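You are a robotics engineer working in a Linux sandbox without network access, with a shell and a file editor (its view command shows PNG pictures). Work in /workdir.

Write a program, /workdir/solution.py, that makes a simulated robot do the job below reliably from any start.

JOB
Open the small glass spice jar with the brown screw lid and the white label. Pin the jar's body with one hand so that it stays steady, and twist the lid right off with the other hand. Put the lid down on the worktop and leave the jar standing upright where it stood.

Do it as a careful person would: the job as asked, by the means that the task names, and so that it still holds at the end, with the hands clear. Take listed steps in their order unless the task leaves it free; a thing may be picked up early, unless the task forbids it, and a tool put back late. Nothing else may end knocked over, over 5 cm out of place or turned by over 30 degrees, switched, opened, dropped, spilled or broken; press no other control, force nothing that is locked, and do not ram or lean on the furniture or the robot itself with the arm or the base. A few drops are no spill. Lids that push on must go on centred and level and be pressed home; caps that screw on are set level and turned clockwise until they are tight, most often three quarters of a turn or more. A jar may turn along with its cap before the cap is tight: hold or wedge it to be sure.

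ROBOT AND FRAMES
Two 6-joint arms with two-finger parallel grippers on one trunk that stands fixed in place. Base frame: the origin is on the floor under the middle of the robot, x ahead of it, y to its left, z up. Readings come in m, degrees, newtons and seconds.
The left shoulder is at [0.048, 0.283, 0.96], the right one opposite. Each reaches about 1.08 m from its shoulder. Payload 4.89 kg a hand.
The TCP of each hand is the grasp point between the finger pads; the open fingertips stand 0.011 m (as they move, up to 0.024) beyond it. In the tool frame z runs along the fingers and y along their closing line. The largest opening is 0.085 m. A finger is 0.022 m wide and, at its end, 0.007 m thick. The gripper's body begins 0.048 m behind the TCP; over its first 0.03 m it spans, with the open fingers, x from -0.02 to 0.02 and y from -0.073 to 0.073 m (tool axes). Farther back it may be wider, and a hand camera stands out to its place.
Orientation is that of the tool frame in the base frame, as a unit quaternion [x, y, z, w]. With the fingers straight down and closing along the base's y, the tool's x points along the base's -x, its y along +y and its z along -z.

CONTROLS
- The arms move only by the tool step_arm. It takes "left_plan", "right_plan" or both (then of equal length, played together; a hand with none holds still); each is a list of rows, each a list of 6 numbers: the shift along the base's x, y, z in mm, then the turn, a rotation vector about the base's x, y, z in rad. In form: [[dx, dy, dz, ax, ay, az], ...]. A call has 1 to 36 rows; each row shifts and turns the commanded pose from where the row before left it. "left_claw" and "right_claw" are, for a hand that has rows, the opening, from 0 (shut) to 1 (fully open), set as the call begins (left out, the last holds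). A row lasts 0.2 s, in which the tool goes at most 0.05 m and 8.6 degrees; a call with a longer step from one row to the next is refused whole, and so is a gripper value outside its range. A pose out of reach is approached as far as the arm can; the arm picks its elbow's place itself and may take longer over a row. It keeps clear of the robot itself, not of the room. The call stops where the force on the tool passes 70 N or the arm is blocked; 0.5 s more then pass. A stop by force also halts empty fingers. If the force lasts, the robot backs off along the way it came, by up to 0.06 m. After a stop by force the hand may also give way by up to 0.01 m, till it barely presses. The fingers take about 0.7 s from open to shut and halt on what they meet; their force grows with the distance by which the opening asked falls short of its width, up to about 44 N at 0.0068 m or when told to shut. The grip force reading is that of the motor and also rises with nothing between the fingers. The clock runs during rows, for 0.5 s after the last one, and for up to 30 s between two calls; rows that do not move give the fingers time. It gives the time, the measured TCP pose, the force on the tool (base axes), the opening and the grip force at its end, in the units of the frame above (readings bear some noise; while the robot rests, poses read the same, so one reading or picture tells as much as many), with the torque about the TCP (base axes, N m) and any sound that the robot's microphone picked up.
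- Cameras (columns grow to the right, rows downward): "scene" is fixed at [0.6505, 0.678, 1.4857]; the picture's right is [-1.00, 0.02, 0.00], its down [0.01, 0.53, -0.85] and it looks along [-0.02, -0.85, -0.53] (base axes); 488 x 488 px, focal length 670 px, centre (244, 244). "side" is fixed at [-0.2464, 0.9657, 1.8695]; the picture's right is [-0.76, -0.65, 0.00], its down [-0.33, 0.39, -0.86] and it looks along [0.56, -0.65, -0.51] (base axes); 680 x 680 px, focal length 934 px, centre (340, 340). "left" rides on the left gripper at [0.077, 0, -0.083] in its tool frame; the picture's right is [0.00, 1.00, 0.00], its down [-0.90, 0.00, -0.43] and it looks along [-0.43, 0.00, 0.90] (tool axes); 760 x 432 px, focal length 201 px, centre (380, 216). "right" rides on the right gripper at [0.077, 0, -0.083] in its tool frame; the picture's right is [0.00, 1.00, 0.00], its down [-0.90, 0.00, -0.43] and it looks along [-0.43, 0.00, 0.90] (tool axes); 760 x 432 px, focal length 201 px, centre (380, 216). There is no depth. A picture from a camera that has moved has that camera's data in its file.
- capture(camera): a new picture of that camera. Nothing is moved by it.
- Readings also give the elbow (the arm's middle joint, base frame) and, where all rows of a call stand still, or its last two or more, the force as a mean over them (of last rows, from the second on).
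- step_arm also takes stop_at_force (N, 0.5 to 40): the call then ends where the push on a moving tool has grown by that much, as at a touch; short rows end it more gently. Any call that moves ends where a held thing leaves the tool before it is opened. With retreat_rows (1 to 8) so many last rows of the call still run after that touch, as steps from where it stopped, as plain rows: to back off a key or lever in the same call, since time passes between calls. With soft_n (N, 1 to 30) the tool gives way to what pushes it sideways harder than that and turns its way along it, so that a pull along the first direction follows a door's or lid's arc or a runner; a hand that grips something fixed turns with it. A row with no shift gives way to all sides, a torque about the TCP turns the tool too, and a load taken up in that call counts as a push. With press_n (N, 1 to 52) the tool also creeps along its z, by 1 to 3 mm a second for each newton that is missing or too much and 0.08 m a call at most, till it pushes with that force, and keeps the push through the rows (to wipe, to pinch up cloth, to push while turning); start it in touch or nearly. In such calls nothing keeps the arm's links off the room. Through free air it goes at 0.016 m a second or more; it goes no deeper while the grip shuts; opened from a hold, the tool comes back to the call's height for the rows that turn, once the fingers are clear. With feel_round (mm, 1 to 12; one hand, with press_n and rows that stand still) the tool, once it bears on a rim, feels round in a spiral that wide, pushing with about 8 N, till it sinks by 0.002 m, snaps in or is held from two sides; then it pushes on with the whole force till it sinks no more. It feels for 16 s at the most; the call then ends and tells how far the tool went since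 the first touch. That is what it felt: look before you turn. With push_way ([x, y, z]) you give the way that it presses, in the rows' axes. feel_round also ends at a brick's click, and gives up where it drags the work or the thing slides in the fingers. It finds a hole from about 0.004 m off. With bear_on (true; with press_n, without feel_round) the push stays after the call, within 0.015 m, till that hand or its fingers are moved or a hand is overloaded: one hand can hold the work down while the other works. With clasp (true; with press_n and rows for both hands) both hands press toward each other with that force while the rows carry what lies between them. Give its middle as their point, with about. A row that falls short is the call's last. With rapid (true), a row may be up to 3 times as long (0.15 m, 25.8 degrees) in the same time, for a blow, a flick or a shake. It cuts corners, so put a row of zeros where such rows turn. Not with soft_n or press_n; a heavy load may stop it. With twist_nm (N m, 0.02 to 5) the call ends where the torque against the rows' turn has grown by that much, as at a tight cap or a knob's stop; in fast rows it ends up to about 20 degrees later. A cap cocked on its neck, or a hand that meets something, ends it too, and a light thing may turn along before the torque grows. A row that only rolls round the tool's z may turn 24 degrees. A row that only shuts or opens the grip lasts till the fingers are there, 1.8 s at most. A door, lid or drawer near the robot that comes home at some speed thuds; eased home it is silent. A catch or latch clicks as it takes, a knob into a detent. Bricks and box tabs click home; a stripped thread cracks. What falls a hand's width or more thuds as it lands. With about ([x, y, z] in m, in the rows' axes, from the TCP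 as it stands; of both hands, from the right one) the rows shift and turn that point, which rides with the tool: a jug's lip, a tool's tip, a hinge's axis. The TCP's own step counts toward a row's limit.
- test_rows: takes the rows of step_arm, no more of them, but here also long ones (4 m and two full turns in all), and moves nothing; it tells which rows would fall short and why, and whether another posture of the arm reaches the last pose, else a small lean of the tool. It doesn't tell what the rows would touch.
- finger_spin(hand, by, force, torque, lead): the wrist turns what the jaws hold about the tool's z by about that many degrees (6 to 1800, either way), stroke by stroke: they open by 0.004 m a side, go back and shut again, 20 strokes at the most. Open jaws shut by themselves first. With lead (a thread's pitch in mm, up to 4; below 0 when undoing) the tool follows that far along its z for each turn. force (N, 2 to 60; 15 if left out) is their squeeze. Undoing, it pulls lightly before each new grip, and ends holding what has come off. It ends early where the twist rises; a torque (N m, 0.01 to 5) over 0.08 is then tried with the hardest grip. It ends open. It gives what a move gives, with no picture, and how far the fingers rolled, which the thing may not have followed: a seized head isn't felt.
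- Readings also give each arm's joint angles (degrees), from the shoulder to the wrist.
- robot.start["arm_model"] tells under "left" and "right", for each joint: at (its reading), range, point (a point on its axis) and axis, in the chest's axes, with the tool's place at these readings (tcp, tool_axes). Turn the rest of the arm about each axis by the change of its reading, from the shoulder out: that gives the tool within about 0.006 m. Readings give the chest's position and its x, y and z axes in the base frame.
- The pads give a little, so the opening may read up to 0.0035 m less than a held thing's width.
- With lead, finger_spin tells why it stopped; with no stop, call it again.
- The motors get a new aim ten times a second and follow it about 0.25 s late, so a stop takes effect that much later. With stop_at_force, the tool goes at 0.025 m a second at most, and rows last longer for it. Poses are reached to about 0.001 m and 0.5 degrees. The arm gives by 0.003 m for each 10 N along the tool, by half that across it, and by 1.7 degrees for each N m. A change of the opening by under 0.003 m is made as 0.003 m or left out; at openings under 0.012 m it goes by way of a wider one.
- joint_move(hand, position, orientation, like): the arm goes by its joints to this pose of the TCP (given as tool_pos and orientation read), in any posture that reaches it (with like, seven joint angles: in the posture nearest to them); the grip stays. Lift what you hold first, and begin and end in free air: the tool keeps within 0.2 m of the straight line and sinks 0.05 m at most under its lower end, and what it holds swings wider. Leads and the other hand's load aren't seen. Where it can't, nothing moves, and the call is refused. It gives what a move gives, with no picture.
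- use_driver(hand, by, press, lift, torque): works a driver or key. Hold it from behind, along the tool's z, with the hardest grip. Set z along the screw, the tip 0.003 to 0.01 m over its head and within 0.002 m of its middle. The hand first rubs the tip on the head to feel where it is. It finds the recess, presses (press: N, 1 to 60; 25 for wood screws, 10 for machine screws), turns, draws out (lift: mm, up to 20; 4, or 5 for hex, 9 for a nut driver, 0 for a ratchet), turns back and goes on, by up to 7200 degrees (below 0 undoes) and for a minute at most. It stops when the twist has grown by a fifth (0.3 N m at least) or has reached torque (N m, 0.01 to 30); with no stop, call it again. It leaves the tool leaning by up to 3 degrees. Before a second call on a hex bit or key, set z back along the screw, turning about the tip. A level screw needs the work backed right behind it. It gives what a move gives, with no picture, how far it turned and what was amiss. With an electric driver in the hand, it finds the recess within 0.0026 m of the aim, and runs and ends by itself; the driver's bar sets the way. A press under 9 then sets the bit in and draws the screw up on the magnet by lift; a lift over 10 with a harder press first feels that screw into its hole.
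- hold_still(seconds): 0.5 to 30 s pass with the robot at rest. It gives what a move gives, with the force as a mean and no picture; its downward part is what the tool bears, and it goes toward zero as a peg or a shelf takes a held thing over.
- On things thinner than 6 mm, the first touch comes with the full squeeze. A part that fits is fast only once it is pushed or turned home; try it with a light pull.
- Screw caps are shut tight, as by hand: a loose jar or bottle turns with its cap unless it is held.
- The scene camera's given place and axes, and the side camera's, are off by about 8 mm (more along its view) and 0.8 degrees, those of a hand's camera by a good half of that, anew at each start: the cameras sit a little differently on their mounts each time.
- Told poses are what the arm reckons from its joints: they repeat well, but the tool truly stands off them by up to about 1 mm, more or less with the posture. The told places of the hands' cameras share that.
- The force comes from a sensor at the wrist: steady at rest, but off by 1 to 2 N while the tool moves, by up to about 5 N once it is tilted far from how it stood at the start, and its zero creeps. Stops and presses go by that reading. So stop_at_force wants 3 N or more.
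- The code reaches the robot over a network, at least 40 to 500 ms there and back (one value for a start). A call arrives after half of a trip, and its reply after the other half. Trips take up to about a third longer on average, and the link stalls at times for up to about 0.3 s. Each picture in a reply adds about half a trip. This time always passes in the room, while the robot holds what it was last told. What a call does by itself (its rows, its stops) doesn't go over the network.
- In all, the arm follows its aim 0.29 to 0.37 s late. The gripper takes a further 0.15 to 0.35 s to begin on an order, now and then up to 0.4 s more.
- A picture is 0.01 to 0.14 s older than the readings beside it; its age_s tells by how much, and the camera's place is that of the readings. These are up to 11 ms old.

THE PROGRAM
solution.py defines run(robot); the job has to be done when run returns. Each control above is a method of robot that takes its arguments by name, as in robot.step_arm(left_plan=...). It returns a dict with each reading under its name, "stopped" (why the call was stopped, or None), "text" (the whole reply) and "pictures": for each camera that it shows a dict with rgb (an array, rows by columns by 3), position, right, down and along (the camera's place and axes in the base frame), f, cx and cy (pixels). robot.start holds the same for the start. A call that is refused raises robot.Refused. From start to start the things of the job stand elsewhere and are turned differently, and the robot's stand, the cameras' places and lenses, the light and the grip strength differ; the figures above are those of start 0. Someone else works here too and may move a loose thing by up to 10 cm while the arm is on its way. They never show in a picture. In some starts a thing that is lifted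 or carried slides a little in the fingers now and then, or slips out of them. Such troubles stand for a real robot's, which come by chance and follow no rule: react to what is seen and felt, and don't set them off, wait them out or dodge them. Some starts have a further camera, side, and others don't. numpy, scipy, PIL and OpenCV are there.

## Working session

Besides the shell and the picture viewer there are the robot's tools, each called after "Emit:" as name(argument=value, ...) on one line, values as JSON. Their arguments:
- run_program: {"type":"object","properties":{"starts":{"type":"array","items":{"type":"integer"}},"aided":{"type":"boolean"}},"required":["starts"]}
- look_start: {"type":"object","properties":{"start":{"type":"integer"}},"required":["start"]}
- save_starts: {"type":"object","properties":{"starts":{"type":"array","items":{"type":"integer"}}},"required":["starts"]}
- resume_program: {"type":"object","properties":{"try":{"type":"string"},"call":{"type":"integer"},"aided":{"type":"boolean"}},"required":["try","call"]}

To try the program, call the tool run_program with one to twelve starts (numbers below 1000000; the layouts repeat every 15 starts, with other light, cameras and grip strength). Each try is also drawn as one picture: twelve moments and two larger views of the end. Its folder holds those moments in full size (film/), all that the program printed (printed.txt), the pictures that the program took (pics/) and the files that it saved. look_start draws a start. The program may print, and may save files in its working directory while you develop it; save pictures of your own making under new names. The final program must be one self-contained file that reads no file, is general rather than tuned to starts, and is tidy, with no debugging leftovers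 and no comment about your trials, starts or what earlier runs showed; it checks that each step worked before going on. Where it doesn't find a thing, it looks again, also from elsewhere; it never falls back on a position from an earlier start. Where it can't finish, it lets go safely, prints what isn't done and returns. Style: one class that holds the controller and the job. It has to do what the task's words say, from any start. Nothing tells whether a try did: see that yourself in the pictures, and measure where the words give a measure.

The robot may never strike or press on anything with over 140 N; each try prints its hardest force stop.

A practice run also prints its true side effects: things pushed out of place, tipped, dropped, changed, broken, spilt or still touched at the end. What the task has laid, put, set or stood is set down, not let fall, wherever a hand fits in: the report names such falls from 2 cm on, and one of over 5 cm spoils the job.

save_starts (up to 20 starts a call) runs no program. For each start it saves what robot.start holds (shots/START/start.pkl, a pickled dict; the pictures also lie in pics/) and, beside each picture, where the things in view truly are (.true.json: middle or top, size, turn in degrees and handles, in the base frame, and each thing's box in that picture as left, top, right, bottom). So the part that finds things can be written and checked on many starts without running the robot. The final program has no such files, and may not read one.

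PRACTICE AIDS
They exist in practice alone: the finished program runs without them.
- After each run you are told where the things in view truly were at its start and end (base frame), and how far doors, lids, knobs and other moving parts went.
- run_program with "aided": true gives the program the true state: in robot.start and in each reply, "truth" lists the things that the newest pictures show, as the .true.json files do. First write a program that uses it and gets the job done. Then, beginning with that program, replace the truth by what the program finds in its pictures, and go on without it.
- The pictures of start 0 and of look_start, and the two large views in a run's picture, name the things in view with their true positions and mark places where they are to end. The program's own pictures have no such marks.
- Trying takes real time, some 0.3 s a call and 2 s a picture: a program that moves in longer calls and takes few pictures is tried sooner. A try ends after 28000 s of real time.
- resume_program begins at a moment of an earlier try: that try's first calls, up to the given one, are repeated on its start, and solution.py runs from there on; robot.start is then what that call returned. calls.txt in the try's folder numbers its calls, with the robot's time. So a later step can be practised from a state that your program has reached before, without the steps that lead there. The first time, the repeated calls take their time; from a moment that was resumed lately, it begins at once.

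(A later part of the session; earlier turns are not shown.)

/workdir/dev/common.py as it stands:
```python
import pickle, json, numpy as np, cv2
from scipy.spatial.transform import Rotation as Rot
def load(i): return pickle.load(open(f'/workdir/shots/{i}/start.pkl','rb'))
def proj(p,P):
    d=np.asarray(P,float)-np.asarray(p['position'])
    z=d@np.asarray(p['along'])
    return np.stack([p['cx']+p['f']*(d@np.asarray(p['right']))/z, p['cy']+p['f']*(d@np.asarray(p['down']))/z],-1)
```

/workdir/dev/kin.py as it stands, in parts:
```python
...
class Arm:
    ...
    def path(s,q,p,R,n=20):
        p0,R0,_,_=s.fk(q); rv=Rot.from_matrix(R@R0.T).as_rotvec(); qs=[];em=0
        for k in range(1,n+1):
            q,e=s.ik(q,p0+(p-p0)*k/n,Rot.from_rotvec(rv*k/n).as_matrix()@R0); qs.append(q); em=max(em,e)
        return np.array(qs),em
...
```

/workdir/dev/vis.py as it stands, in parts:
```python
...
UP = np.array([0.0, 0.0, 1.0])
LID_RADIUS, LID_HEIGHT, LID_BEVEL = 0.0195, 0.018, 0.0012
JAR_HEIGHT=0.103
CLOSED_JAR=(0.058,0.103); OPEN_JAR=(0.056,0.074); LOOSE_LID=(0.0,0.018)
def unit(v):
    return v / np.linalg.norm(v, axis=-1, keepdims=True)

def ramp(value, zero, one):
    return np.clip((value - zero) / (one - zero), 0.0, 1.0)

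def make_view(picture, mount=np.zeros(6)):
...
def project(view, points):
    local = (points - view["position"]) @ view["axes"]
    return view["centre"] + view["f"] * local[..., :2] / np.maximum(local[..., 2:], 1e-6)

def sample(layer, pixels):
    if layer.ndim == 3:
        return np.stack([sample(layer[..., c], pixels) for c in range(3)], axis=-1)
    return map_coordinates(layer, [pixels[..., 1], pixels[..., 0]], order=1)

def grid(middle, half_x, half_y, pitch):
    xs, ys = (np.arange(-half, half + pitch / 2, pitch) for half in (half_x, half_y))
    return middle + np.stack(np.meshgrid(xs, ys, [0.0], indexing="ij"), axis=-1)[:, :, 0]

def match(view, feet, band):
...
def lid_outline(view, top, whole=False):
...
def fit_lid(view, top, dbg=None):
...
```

```bash
cd /workdir; ls; ls dev runs; cat dev/vis.py; cat dev/t_fine.py
```

```text
dev
pics
runs
shots
solution.py
start0
dev:
aided1.py
common.py
explore1.py
grip.jpg
kin.py
m_left.jpg
m_scene.jpg
m_side.jpg
stats.py
t_coarse.py
t_fine.py
v.jpg
vis.py
zoom.jpg

runs:
002_start0
003_start0
004_start1
004_start10
004_start13
004_start14
004_start2
004_start3
004_start4
004_start5
004_start6
004_start7
004_start8
004_start9
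import cv2
import numpy as np
from scipy.ndimage import map_coordinates, maximum_filter
from scipy.optimize import least_squares
from scipy.spatial.transform import Rotation
UP = np.array([0.0, 0.0, 1.0])
LID_RADIUS, LID_HEIGHT, LID_BEVEL = 0.0195, 0.018, 0.0012
JAR_HEIGHT=0.103
CLOSED_JAR=(0.058,0.103); OPEN_JAR=(0.056,0.074); LOOSE_LID=(0.0,0.018)

def unit(v):
    return v / np.linalg.norm(v, axis=-1, keepdims=True)

def ramp(value, zero, one):
    return np.clip((value - zero) / (one - zero), 0.0, 1.0)

def make_view(picture, mount=np.zeros(6)):
    image = cv2.GaussianBlur(picture["rgb"].astype(np.float32), (0, 0), 0.7) + 4.0
    pixels = image[::4, ::4].reshape(-1, 3)
    pixels = pixels[pixels.max(axis=1) < 253]
    level = pixels.mean(axis=1)
    light = level >= np.median(level)
    image /= np.median(pixels[light] / level[light, None], axis=0)
    red, green, blue = cv2.split(image)
    warmth = (red - blue) / (red + green + blue)
    hue = (red - green) / np.maximum(red - blue, 1.0)
    axes = np.column_stack([picture["right"], picture["down"], picture["along"]])
    return {
        "image": image / np.percentile(level, 85),
        "brown": ramp(warmth, 0.03, 0.09) * ramp(hue, 0.48, 0.54) * ramp(hue, 0.90, 0.78),
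        "position": picture["position"] + axes @ mount[:3],
        "axes": axes @ Rotation.from_rotvec(mount[3:]).as_matrix(),
        "f": picture["f"],
        "centre": np.array([picture["cx"], picture["cy"]]) - 0.5,
    }

def project(view, points):
    local = (points - view["position"]) @ view["axes"]
    return view["centre"] + view["f"] * local[..., :2] / np.maximum(local[..., 2:], 1e-6)

def sample(layer, pixels):
    if layer.ndim == 3:
        return np.stack([sample(layer[..., c], pixels) for c in range(3)], axis=-1)
    return map_coordinates(layer, [pixels[..., 1], pixels[..., 0]], order=1)

def grid(middle, half_x, half_y, pitch):
    xs, ys = (np.arange(-half, half + pitch / 2, pitch) for half in (half_x, half_y))
    return middle + np.stack(np.meshgrid(xs, ys, [0.0], indexing="ij"), axis=-1)[:, :, 0]

def match(view, feet, band):
    middle = feet + UP * np.mean(band)
    ray = unit(middle - view["position"])
    across = unit(np.cross(ray, UP) + 1e-9)
    upward = np.cross(across, ray)
    angles = np.radians(np.arange(0, 360, 30))
    reach = (band[1] - band[0]) / 2 * upward[..., 2:] * np.clip(2 * np.sin(angles), -1, 1) - LID_RADIUS * ray[..., 2:] * np.sin(angles)
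    def ring(scale, margin):
        a = (LID_RADIUS * scale + margin) * np.cos(angles)
        b = reach * scale + margin * np.sin(angles)
        points = middle[..., None, :] + a[:, None] * across[..., None, :] + b[..., None] * upward[..., None, :]
        return sample(view["brown"], project(view, points))
    inside = (ring(0.4, 0.0).mean(axis=-1) + 2 * ring(1.0, -0.004).mean(axis=-1)) / 3
    outside = ring(1.0, 0.006)
    if band[0] > 0:
        outside = outside[..., np.sin(angles) > -0.1]
    return inside - outside.mean(axis=-1)

def lid_outline(view, top, whole=False):
    radius = LID_RADIUS - LID_BEVEL
    toward = view["position"] - top
    facing = np.arctan2(toward[1], toward[0])
    tangent = np.arccos(min(radius / np.hypot(*toward[:2]), 1.0))
    arc = np.linspace(tangent, 2 * np.pi - tangent, 31)
    side = np.linspace(0.003, 0.6 * LID_HEIGHT, 6)
    angles = facing + np.concatenate([np.full(6, arc[0]), arc, np.full(6, arc[-1])])
    drops = LID_BEVEL + np.concatenate([side[::-1], np.zeros(31), side])
    radial = np.column_stack([np.cos(angles), np.sin(angles), np.zeros_like(angles)])
    points = top + radius * radial - drops[:, None] * UP
    ray = points - view["position"]
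    outward = unit(np.cross(np.cross(UP, radial), ray))
    outward[np.sum(outward * (radial + UP), axis=1) < 0] *= -1
    return points + LID_BEVEL * outward, outward

def fit_lid(view, top, dbg=None):
    for span in (8.0, 5.0, 3.0, 2.0):
        points, outward = lid_outline(view, top)
        pixels = project(view, points)
        along = np.gradient(pixels, axis=0)
        normals = unit(np.column_stack([along[:, 1], -along[:, 0]]))
        normals *= np.sign(np.sum(normals * (project(view, points + 0.001 * outward) - pixels), axis=1))[:, None]
        offsets = np.arange(-span, span + 0.01, 0.125)
        def profile(layer, shift):
            return sample(view[layer], pixels[:, None] + (offsets + shift)[:, None] * normals[:, None])
        contrast = np.linalg.norm(profile("image", 1.0) - profile("image", -1.0), axis=-1)
        gate = (0.3 + profile("brown", -2.5).max(axis=1, keepdims=True)*0 + profile("brown", -2.5)) * (1.1 - profile("brown", 3.0))
        best = np.argmax(contrast * gate, axis=1)
        near = np.abs(offsets - offsets[best, None]) <= 1.0
        best = np.argmax(contrast * near, axis=1)
        rows = np.arange(len(best))
        weight = ramp(contrast[rows, best] * gate[rows, best], 0.02, 0.12)
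        edges = pixels + offsets[best, None] * normals
        def misfit(shift):
            return np.sum((project(view, points + shift) - edges) * normals, axis=1)
        shift = least_squares(lambda s: np.r_[weight * misfit(s), s / 0.05], np.zeros(3), loss="cauchy", f_scale=span / 5, x_scale=0.001).x
        top = top + shift
    quality = np.mean(weight * (np.abs(misfit(shift)) < 0.7))
    if dbg is not None: dbg.update(edges=edges,pix=project(view,points+shift),w=weight,res=misfit(shift))
    return top, quality

def calibrate(sightings):
    def misfit(x):
        turn = Rotation.from_rotvec(x[6:]).as_matrix()
        errors = [x[3:6] / 0.004, x[6:] / np.radians(0.4)]
        for view, top in sightings:
            seen = (top - view["position"]) @ view["axes"]
            model = ((x[:3] - view["position"]) @ view["axes"] - x[3:6]) @ turn
            errors += [(model[:2] * seen[2] / model[2] - seen[:2]) / 0.0004, [(model[2] / seen[2] - 1) / 0.02]]
        return np.concatenate(errors)
    fit = least_squares(misfit, np.r_[np.mean([top for _, top in sightings], axis=0), np.zeros(6)], x_scale=0.001)
    return fit.x[:3], fit.x[3:], fit
import sys,time; sys.path.insert(0,'dev')
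from common import *
from vis import *
np.set_printoptions(precision=2,suppress=True,linewidth=200)
for st in (1,2,3,4,5,6,7,8,9,10,13,14):
    s=pickle.load(open(f'runs/004_start{st}/shots.pkl','rb'))
    sights=[];Q=[];M=[]
    for x in s[:5]:
        true=np.array([t for t in x['truth'] if t['name']=='spice jar'][0]['centre'])+[0,0,0.053]
        v=make_view(x['pic']); G=grid(np.r_[true[:2],0.905],0.12,0.12,0.003); m=match(v,G,CLOSED_JAR); k=np.unravel_index(np.argmax(m),m.shape)
        top,q=fit_lid(v,G[k]+UP*JAR_HEIGHT); sights.append((v,top)); Q.append(q); M.append(m[k])
    top,mount,fit=calibrate(sights)
    print(st,'M',np.array(M),'Q',np.array(Q),'err mm',(top-true)*1000,'mount',mount[:3]*1000,np.degrees(mount[3:]),'chi',round(2*fit.cost,1))
print(np.sqrt(np.diag(np.linalg.inv(fit.jac.T@fit.jac)))*1000)
```

```bash
cd /workdir; cat dev/aided1.py; cat dev/common.py; cat dev/t_coarse.py; cat dev/kin.py
```

```text
import numpy as np, pickle
from scipy.spatial.transform import Rotation as Rot
UP=np.array([0,0,1.])
def frame(a,p):
    a,p=np.radians([a,p]); z=np.array([np.cos(a)*np.cos(p),np.sin(a)*np.cos(p),-np.sin(p)])
    x=np.array([np.cos(a)*np.sin(p),np.sin(a)*np.sin(p),np.cos(p)])
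    return np.c_[x,np.cross(z,x),z]
Z=[0]*6
class J:
    def __init__(s,r): s.r=r; s.s=r.start; s.shots=[]
    def pose(s,h): return np.array(s.s[h+'_tool_pos']),Rot.from_quat(s.s[h+'_orientation']).as_matrix()
    def truth(s,name='spice jar'):
        return np.array([t for t in s.s['truth'] if t['name']==name][0]['centre'])
    def log(s,tag,h):
        d=s.s
        print(tag,h,'t',d['clock'],d['stopped'],d.get(h+'_tool_pos'),'F',d.get(h+'_ft_force'),'T',d.get(h+'_torque'),'w',d.get(h+'_gripper_width'),d.get(h+'_grip_force'),d.get(h+'_joint angles'),s.truth(),s.truth('lid'))
    def rows(s,h,r,claw=None,tag='rows',**k):
        a={h+'_plan':r}
        if claw is not None: a[h+'_claw']=claw
        s.s=s.r.step_arm(**a,**k); s.log(tag,h)
    def move(s,h,p,R=None,claw=None,step=0.04,**k):
        p0,R0=s.pose(h); R=R0 if R is None else R
        rv=Rot.from_matrix(R@R0.T).as_rotvec(); d=np.array(p)-p0
        n=int(max(2,np.ceil(np.linalg.norm(d)/step),np.ceil(np.degrees(np.linalg.norm(rv))/8)))
        s.rows(h,[list(np.r_[d*1000/n,rv/n])]*n+[Z]*2,claw,f'move {np.round(p,4)}',**k)
    def shot(s,tag,c):
        r=s.r.capture(camera=c)
        s.shots.append(dict(tag=tag,cam=c,pic=r['pictures'][c],truth=r['truth'],pose=s.pose(c) if c in('left','right') else None))
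        pickle.dump(s.shots,open('shots.pkl','wb'))
def run(robot):
    j=J(robot)
    jar=j.truth(); sg=1 if jar[1]>=0 else -1
    T,H=('left','right') if sg>0 else ('right','left')
    j.move(H,[0.42,-0.30*sg,1.2],frame(180,90))
    RH=frame(50*sg,18)
    j.s=robot.joint_move(hand=H,position=[0.48,-0.20*sg,1.2],orientation=list(Rot.from_matrix(RH).as_quat()),like=[0,0,0,100,0,-50,-20]); j.log('joint',H)
    for yaw,lean,dist in ((180,35,0.13),(180,10,0.05),(115,25,0.10),(50,35,0.08),(50,10,0.05)):
        top=j.truth()+[0,0,0.053]
        u=(top-[0.06,0.42*sg,0])*[1,1,0]; u/=np.linalg.norm(u)
        R=Rot.from_rotvec(np.cross(u,UP)*np.radians(lean)).as_matrix()@frame(yaw*sg,90)
        j.move(T,top-dist*R[:,2],R); j.shot('view',T)
    fw=RH[:,2]*[1,1,0]; fw/=np.linalg.norm(fw)
    jar=j.truth(); g=np.array([jar[0],jar[1],0.957])-0.006*fw
    j.move(H,g-0.14*fw+[0,0,0.1],RH)
    j.move(H,g-0.14*fw,RH); j.shot('pre',T); j.shot('pre',H)
    jar=j.truth(); g=np.array([jar[0],jar[1],0.957])-0.006*fw
    j.move(H,g-0.05*fw,RH)
    jar=j.truth(); g=np.array([jar[0],jar[1],0.957])-0.006*fw
    j.move(H,g,RH,step=0.02); j.shot('in',T)
    j.rows(H,[Z],0)
    j.rows(H,[[0,0,-0.8,0,0,0],Z,Z]); j.shot('held',T); j.shot('held',H)
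    jar=j.truth()
    j.move(T,[jar[0],jar[1],1.045],frame(50*sg-30,90))
    j.move(T,[jar[0],jar[1],1.0185],claw=0.62,step=0.01)
    for k in range(10):
        j.rows(T,[Z],0,'shut')
        j.rows(T,[[0,0,0.16,0,0,np.radians(15)]]*4+[Z]*2,tag='turn')
        z0=j.pose(T)[0][2]
        j.rows(T,[[0,0,2,0,0,0]]+[Z]*3,tag='pull')
        if j.pose(T)[0][2]-z0>0.0013: break
        j.rows(T,[[0,0,-2,0,0,0]],tag='unpull')
        j.rows(T,[Z],0.62,'open')
        j.rows(T,[[0,0,0,0,0,np.radians(-20)]]*3,tag='back')
    print('STROKES',k+1)
    j.rows(T,[[0,0,5,0,0,0]]*4+[Z],tag='lift',stop_at_force=8)
    p,R=j.pose(T)
    spot=np.array([jar[0],jar[1]+0.12*sg,p[2]])
    j.move(T,spot,frame(90*sg,90)); j.shot('off',H)
    j.move(T,[spot[0],spot[1],0.95])
    j.move(T,[spot[0],spot[1],0.928],step=0.002,stop_at_force=4)
    j.rows(T,[Z],0.7,'release')
    j.move(T,[spot[0],spot[1],1.02]); j.shot('lid',T); j.shot('lid',H)
    j.rows(H,[[0,0,0.8,0,0,0],Z]); j.rows(H,[Z],1)
    j.move(H,g-0.12*fw); j.shot('end',H)
    j.move(H,g-0.14*fw+[0,0,0.15]); j.shot('end',H); j.shot('end','scene')
import pickle, json, numpy as np, cv2
from scipy.spatial.transform import Rotation as Rot
def load(i): return pickle.load(open(f'/workdir/shots/{i}/start.pkl','rb'))
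def proj(p,P):
    d=np.asarray(P,float)-np.asarray(p['position'])
    z=d@np.asarray(p['along'])
    return np.stack([p['cx']+p['f']*(d@np.asarray(p['right']))/z, p['cy']+p['f']*(d@np.asarray(p['down']))/z],-1)
import sys,time; sys.path.insert(0,'dev')
from common import *
from vis import *
np.set_printoptions(precision=3,suppress=True,linewidth=200)
G=grid(np.array([0.75,0,0.90]),0.27,0.45,0.006)
res=[]
for i in range(60):
    s=load(i); jar=np.array(json.load(open(f'shots/{i}/pics/000_left.true.json'))['things'][0]['centre'])
    far=np.hypot(*(G[...,:2]-jar[:2]).transpose(2,0,1))>0.10
    o=[];t0=time.time()
    for c in ('scene','side','left','right'):
        m=match(make_view(s['pictures'][c]),G,CLOSED_JAR); k=np.unravel_index(np.argmax(m*~far),m.shape)
        o+= [m[k],np.hypot(*(G[k][:2]-jar[:2])),m[far].max()]
    res.append(o)
res=np.array(res); print(time.time()-t0)
for j,c in enumerate(('scene','side','left','right')):
    print(c,'true',np.percentile(res[:,3*j],[0,5,25,50,100]),'err',np.percentile(res[res[:,3*j]>0.5,3*j+1],[50,90,100]),'false',np.percentile(res[:,3*j+2],[50,90,100]), res[:,3*j].argsort()[:3])
from common import *
class Arm:
    def __init__(s,start,hand):
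        m=start['arm_model'][hand]; s.m=m
        s.idx=[0,1,3,4,5,6]
        s.at=np.array(m['at'])[s.idx]; s.pt=np.array(m['point'])[s.idx]+start['chest position']; s.ax=np.array(m['axis'])[s.idx]
        s.ax/=np.linalg.norm(s.ax,axis=1)[:,None]
        s.rng=np.array(m['range'])[s.idx]
        s.tcp=np.array(m['tcp'])+start['chest position']; s.R0=Rot.from_matrix(np.array(m['tool_axes']).T).as_matrix()
    def fk(s,q):
        R=np.eye(3); t=np.zeros(3); P=[];A=[]
        for i in range(6):
            P.append(R@s.pt[i]+t); A.append(R@s.ax[i])
            r=Rot.from_rotvec(s.ax[i]*np.radians(q[i]-s.at[i])).as_matrix()
            t=t+R@(s.pt[i]-r@s.pt[i]); R=R@r
        return R@s.tcp+t,R@s.R0,np.array(P),np.array(A)
    def ik(s,q,p,R,it=30):
        q=q.copy()
        for _ in range(it):
            p0,R0,P,A=s.fk(q)
            e=np.r_[p-p0,0.3*Rot.from_matrix(R@R0.T).as_rotvec()]
            if np.linalg.norm(e)<1e-5: break
            J=np.vstack([np.cross(A,p0-P).T,0.3*A.T])
            q+=np.clip(np.degrees(np.linalg.solve(J.T@J+1e-5*np.eye(6),J.T@e)),-10,10)
            q=np.clip(q,s.rng[:,0],s.rng[:,1])
        return q,np.linalg.norm(e)
    def path(s,q,p,R,n=20):
        p0,R0,_,_=s.fk(q); rv=Rot.from_matrix(R@R0.T).as_rotvec(); qs=[];em=0
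        for k in range(1,n+1):
            q,e=s.ik(q,p0+(p-p0)*k/n,Rot.from_rotvec(rv*k/n).as_matrix()@R0); qs.append(q); em=max(em,e)
        return np.array(qs),em
def side(a,p):
    a,p=np.radians([a,p]); z=np.array([np.cos(a)*np.cos(p),np.sin(a)*np.cos(p),-np.sin(p)])
    x=np.array([np.cos(a)*np.sin(p),np.sin(a)*np.sin(p),np.cos(p)])
    return np.c_[x,np.cross(z,x),z]
```

```bash
cd /workdir; cat > dev/t_show.py <<'EOF'
import sys,time; sys.path.insert(0,'dev')
from common import *
from vis import *
np.set_printoptions(precision=2,suppress=True,linewidth=200)
rows=[]
for st in (1,3,5,9,10,13):
    s=pickle.load(open(f'runs/004_start{st}/shots.pkl','rb'))
    row=[]
    for x in s[:5]+[s[8]]:
        true=np.array([t for t in x['truth'] if t['name']=='spice jar'][0]['centre'])+[0,0,0.053]
        v=make_view(x['pic']); G=grid(np.r_[true[:2],0.905],0.12,0.12,0.003); m=match(v,G,CLOSED_JAR); k=np.unravel_index(np.argmax(m),m.shape)
        d={}
        top,q=fit_lid(v,G[k]+UP*JAR_HEIGHT,d)
        c=project(v,true-UP*0.01).astype(int); S=3;h=40
        im=cv2.copyMakeBorder(x['pic']['rgb'],h,h,h,h,0)[c[1]:c[1]+2*h,c[0]:c[0]+2*h]
        im=cv2.resize(im,None,fx=S,fy=S,interpolation=cv2.INTER_CUBIC)
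        f=lambda p:tuple(np.round((p-c+h+0.5)*S-0.5).astype(int))
        for p in project(v,lid_outline(v,G[k]+UP*JAR_HEIGHT)[0]): cv2.circle(im,f(p),1,(0,0,255),-1)
        for p in d['pix']: cv2.circle(im,f(p),1,(0,255,0),-1)
        cv2.putText(im,f'{st} {q:.2f} {m[k]:.2f}',(3,14),0,0.5,(255,0,0),1)
        row.append(im)
    rows.append(np.hstack(row))
cv2.imwrite('dev/v.jpg',np.vstack(rows)[...,::-1])
EOF
python3 dev/t_show.py; python3 dev/t_fine.py
```

```text
1 M [0.96 1.   1.   0.87 1.  ] Q [0.35 0.98 1.   1.   1.  ] err mm [0.81 2.97 7.12] mount [ -1.96  10.62 -16.52] [1.44 0.69 0.39] chi 159.6
2 M [1.   1.   1.   0.67 1.  ] Q [1.   1.   1.   1.   0.98] err mm [ 0.77 -0.97 -0.96] mount [-5.09 -3.32 -0.97] [-0.24 -0.02  0.06] chi 6.2
3 M [1.   1.   1.   0.72 1.  ] Q [1.   1.   1.   0.35 0.84] err mm [  3.97  -0.22 -13.41] mount [ 2.91 -2.01  5.77] [0.43 1.08 0.05] chi 285.2
4 M [0.98 0.98 0.99 0.97 1.  ] Q [1.   1.   1.   1.   0.95] err mm [-0.15 -0.09 -1.49] mount [ -3.62   5.51 -13.76] [-0.31  0.01  0.04] chi 21.8
5 M [1.   1.   1.   0.98 0.99] Q [0.44 0.83 0.83 0.91 0.98] err mm [-0.6   0.62  3.11] mount [-3.55  4.43 -2.79] [0.64 0.26 0.19] chi 29.8
6 M [1.   1.   1.   0.67 1.  ] Q [1.   0.95 1.   1.   1.  ] err mm [0.83 0.99 0.53] mount [1.35 2.84 2.4 ] [-0.39 -0.08 -0.06] chi 3.6
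7 M [1.   1.   1.   0.79 1.  ] Q [1. 1. 1. 1. 1.] err mm [-0.74 -0.95 -1.1 ] mount [-3.85  4.42  4.15] [-0.47 -0.21 -0.04] chi 6.8
8 M [1.   1.   1.   0.71 1.  ] Q [0.81 0.95 1.   1.   1.  ] err mm [ 1.14 -0.6   0.52] mount [ 2.04 -3.64  0.08] [-0.27  0.13  0.03] chi 3.9
9 M [0.86 1.   1.   0.75 1.  ] Q [0.4 1.  1.  1.  1. ] err mm [-1.28  2.1   6.91] mount [ -1.53   7.58 -16.26] [1.48 1.11 0.62] chi 193.2
10 M [0.95 0.86 0.98 0.97 1.  ] Q [0.37 0.69 0.79 1.   1.  ] err mm [0.2  2.05 2.71] mount [-0.95 -1.11  1.44] [0.63 0.48 0.24] chi 20.4
13 M [1.   1.   1.   0.82 1.  ] Q [0.91 1.   1.   1.   1.  ] err mm [-0.16  1.39  0.24] mount [-5.3  -1.1  -7.08] [ 0.09 -0.25 -0.04] chi 8.4
14 M [0.97 0.98 1.   0.95 1.  ] Q [0.71 0.6  0.77 0.86 1.  ] err mm [-0.16 -1.13  0.72] mount [ 1.26 -6.29  4.34] [ 0.17 -0.13 -0.07] chi 18.1
[0.42 0.27 0.94 0.93 0.97 1.45 5.33 5.06 6.61]
```

View /workdir/dev/v.jpg

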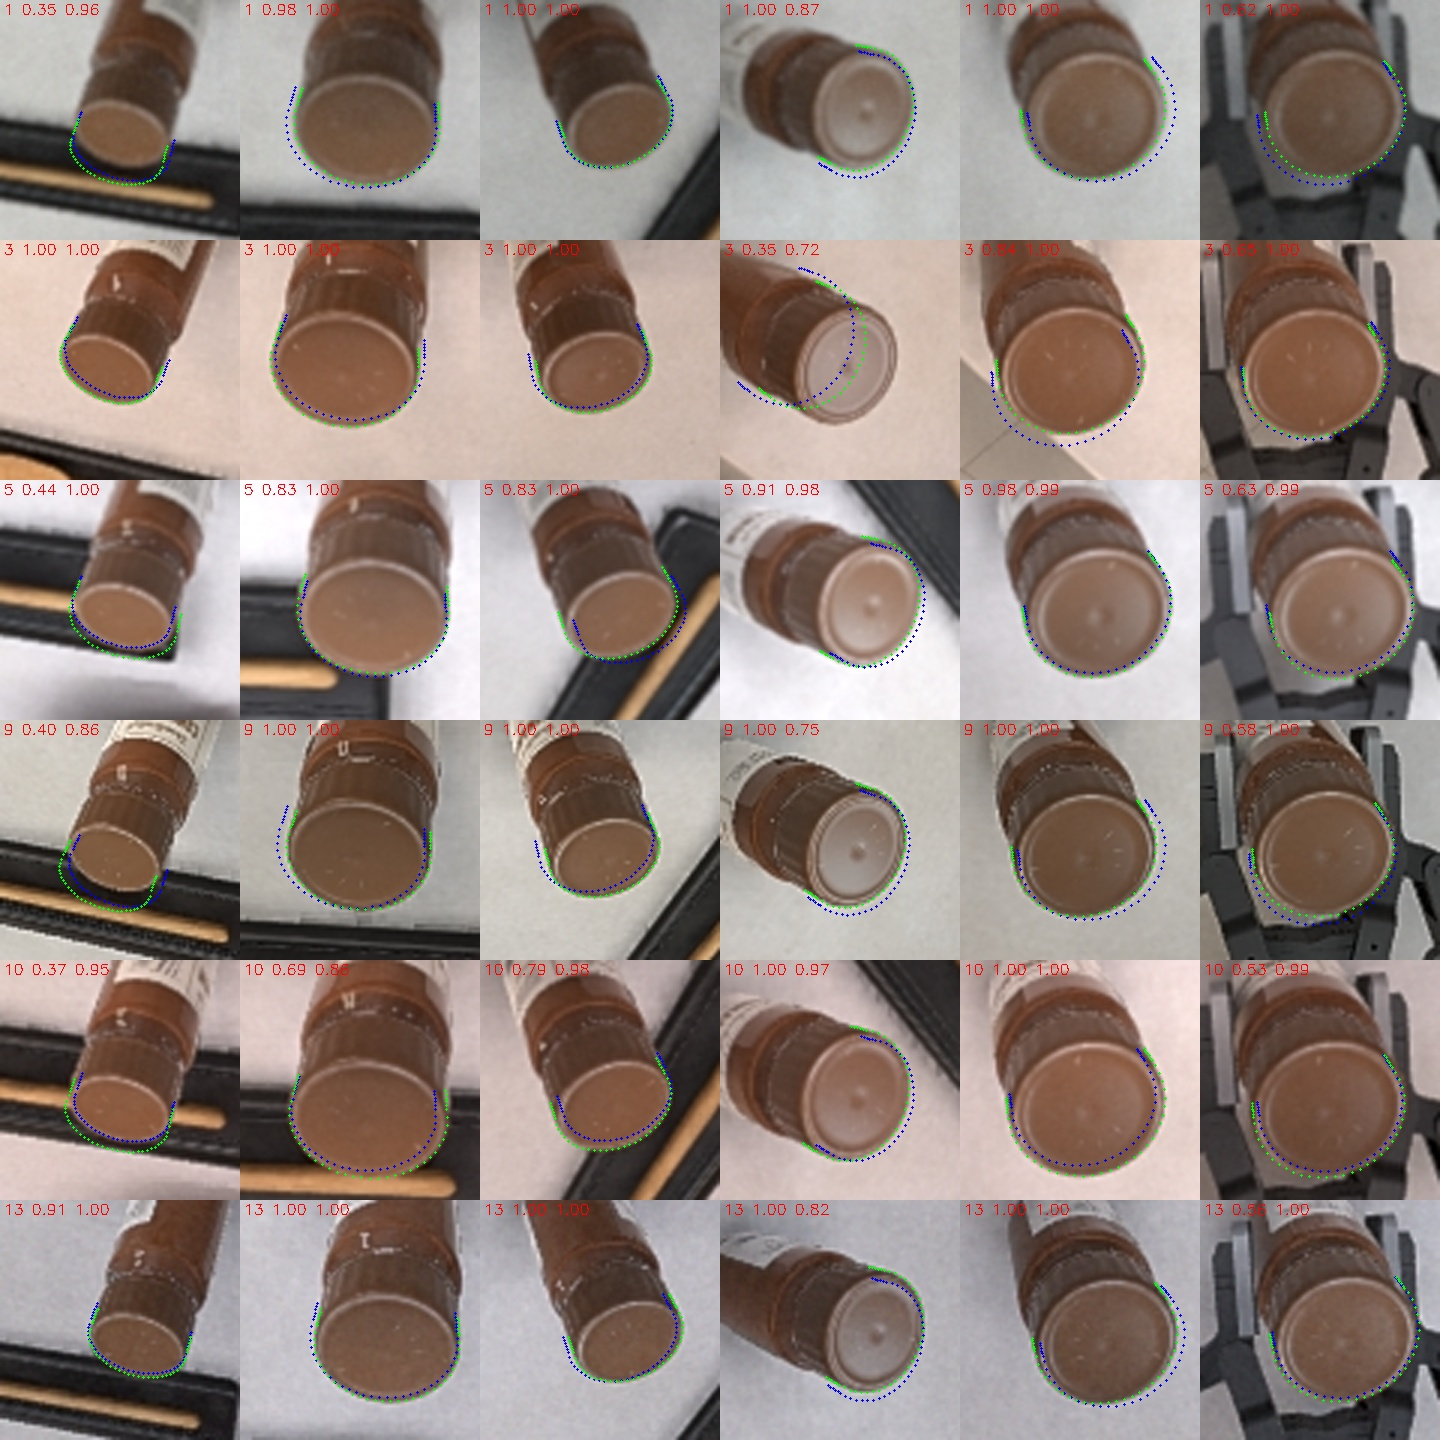

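```bash
cd /workdir; python3 - <<'EOF'
s=open('dev/vis.py').read()
a=s.index('def lid_outline'); 
s=s[:a]+'''def lid_outline(view, top):
    radius = LID_RADIUS - LID_BEVEL
    toward = view["position"] - top
    facing = np.arctan2(toward[1], toward[0])
    tangent = np.arccos(min(radius / np.hypot(*toward[:2]), 1.0))
    arc = np.linspace(tangent, 2 * np.pi - tangent, 31)
    side = np.linspace(0.003, 0.6 * LID_HEIGHT, 6)
    angles = facing + np.concatenate([np.full(6, arc[0]), arc, np.full(6, arc[-1])])
    drops = LID_BEVEL + np.concatenate([side[::-1], np.zeros(31), side])
    radial = np.column_stack([np.cos(angles), np.sin(angles), np.zeros_like(angles)])
    points = top + radius * radial - drops[:, None] * UP
    ray = points - view["position"]
    outward = unit(np.cross(np.cross(UP, radial), ray))
    outward[np.sum(outward * (radial + UP), axis=1) < 0] *= -1
    return points + LID_BEVEL * outward, outward

def edge_profiles(view, top, offsets):
    points, outward = lid_outline(view, top)
    pixels = project(view, points)
    along = np.gradient(pixels, axis=0)
    normals = unit(np.column_stack([along[:, 1], -along[:, 0]]))
    normals *= np.sign(np.sum(normals * (project(view, points + 0.001 * outward) - pixels), axis=1))[:, None]
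    def profile(layer, shift):
        return sample(view[layer], pixels[:, None] + (offsets + shift)[:, None] * normals[:, None])
    contrast = np.linalg.norm(profile("image", 1.0) - profile("image", -1.0), axis=-1)
    likeness = contrast / (contrast + 0.1) * (0.25 + 0.75 * profile("brown", -2.5)) * (1.0 - 0.8 * profile("brown", 3.5))
    return points, pixels, normals, contrast, likeness

def fit_lid(view, top, dbg=None):
    for span, count in ((12.0, 25), (3.0, 13)):
        offsets = np.arange(-2 * span, 2 * span + 0.01, 0.25)
        _, pixels, normals, _, likeness = edge_profiles(view, top, offsets)
        centre = project(view, top)
        steps = np.linspace(-span, span, count)
        trials = np.stack(np.meshgrid(steps, steps, np.linspace(-0.12, 0.12, 9)), axis=-1).reshape(-1, 3)
        moved = trials[:, :2] @ normals.T + trials[:, 2:] * np.sum((pixels - centre) * normals, axis=1)
        columns = np.clip(np.rint((moved - offsets[0]) / 0.25).astype(int), 0, len(offsets) - 1)
        best = trials[np.argmax(likeness[np.arange(len(pixels)), columns].sum(axis=1))]
        depth = (top - view["position"]) @ view["axes"][:, 2] / (1 + best[2])
        top = view["position"] + view["axes"] @ np.append((centre + best[:2] - view["centre"]) / view["f"], 1.0) * depth
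    offsets = np.arange(-1.75, 1.76, 0.125)
    for _ in range(2):
        points, pixels, normals, contrast, likeness = edge_profiles(view, top, offsets)
        best = np.argmax(contrast, axis=1)
        weight = ramp(likeness[np.arange(len(best)), best], 0.03, 0.15)
        edges = pixels + offsets[best, None] * normals
        def misfit(shift):
            return np.sum((project(view, points + shift) - edges) * normals, axis=1)
        shift = least_squares(lambda s: np.r_[weight * misfit(s), s / 0.05], np.zeros(3), loss="cauchy", f_scale=0.4, x_scale=0.001).x
        top = top + shift
    quality = np.mean(weight * (np.abs(misfit(shift)) < 0.7))
    if dbg is not None: dbg.update(edges=edges,pix=project(view,points+shift),w=weight,res=misfit(shift))
    return top, quality

def calibrate(sightings):
    def misfit(x):
        turn = Rotation.from_rotvec(x[6:]).as_matrix()
        errors = [x[3:6] / [0.004,0.004,0.007], x[6:] / np.radians(0.4)]
        for view, top in sightings:
            seen = (top - view["position"]) @ view["axes"]
            model = ((x[:3] - view["position"]) @ view["axes"] - x[3:6]) @ turn
            errors += [(model[:2] * seen[2] / model[2] - seen[:2]) / 0.0004, [(model[2] / seen[2] - 1) / 0.02]]
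        return np.concatenate(errors)
    fit = least_squares(misfit, np.r_[np.mean([top for _, top in sightings], axis=0), np.zeros(6)], x_scale=0.001)
    return fit.x[:3], fit.x[3:], fit
'''
open('dev/vis.py','w').write(s)
EOF
python3 dev/t_show.py; python3 dev/t_fine.py
```

```text
1 M [0.96 1.   1.   0.87 1.  ] Q [0.88 0.98 1.   1.   1.  ] err mm [1.27 1.05 1.15] mount [-0.89  4.56 -9.23] [-0.08 -0.04 -0.01] chi 4.9
2 M [1.   1.   1.   0.67 1.  ] Q [1.   1.   1.   1.   0.95] err mm [ 0.79 -0.96 -0.97] mount [-5.08 -3.33 -1.07] [-0.24 -0.03  0.06] chi 5.8
3 M [1.   1.   1.   0.72 1.  ] Q [1.   1.   1.   0.33 0.84] err mm [  3.22  -0.27 -11.27] mount [ 3.04 -1.3   4.52] [0.33 0.88 0.07] chi 199.1
4 M [0.98 0.98 0.99 0.97 1.  ] Q [1.   1.   1.   1.   0.93] err mm [-0.27 -0.15 -1.22] mount [ -3.62   5.22 -15.45] [-0.45  0.    0.04] chi 12.7
5 M [1.   1.   1.   0.98 0.99] Q [0.63 0.86 0.86 0.91 1.  ] err mm [-0.48  0.04  1.42] mount [-3.44  2.43 -1.59] [0.08 0.11 0.1 ] chi 5.6
6 M [1.   1.   1.   0.67 1.  ] Q [1.   0.95 1.   1.   1.  ] err mm [0.85 0.98 0.47] mount [1.31 2.89 2.57] [-0.36 -0.07 -0.05] chi 3.3
7 M [1.   1.   1.   0.79 1.  ] Q [1. 1. 1. 1. 1.] err mm [-0.69 -0.97 -1.25] mount [-3.83  4.45  4.62] [-0.44 -0.21 -0.04] chi 5.9
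8 M [1.   1.   1.   0.71 1.  ] Q [0.84 0.95 1.   1.   1.  ] err mm [ 1.16 -0.6   0.53] mount [ 2.05 -3.6   0.02] [-0.26  0.13  0.03] chi 3.7
9 M [0.86 1.   1.   0.75 1.  ] Q [0.91 1.   1.   1.   1.  ] err mm [-1.04 -0.03  0.18] mount [ 0.27  1.08 -8.5 ] [-0.06  0.01  0.01] chi 4.8
10 M [0.95 0.86 0.98 0.97 1.  ] Q [0.74 0.7  0.81 1.   1.  ] err mm [ 0.54  1.   -0.53] mount [-0.57 -3.94  6.27] [-0.1   0.14  0.07] chi 7.5
13 M [1.   1.   1.   0.82 1.  ] Q [0.91 1.   1.   1.   1.  ] err mm [-0.22  1.42  0.39] mount [-5.33 -1.26 -7.82] [ 0.02 -0.24 -0.04] chi 5.7
14 M [0.97 0.98 1.   0.95 1.  ] Q [0.77 0.58 0.77 0.86 1.  ] err mm [-0.07 -1.17  0.55] mount [ 1.23 -6.29  4.64] [ 0.2  -0.1  -0.06] chi 16.5
[0.42 0.27 0.95 0.93 0.97 1.52 5.37 5.05 6.61]
```

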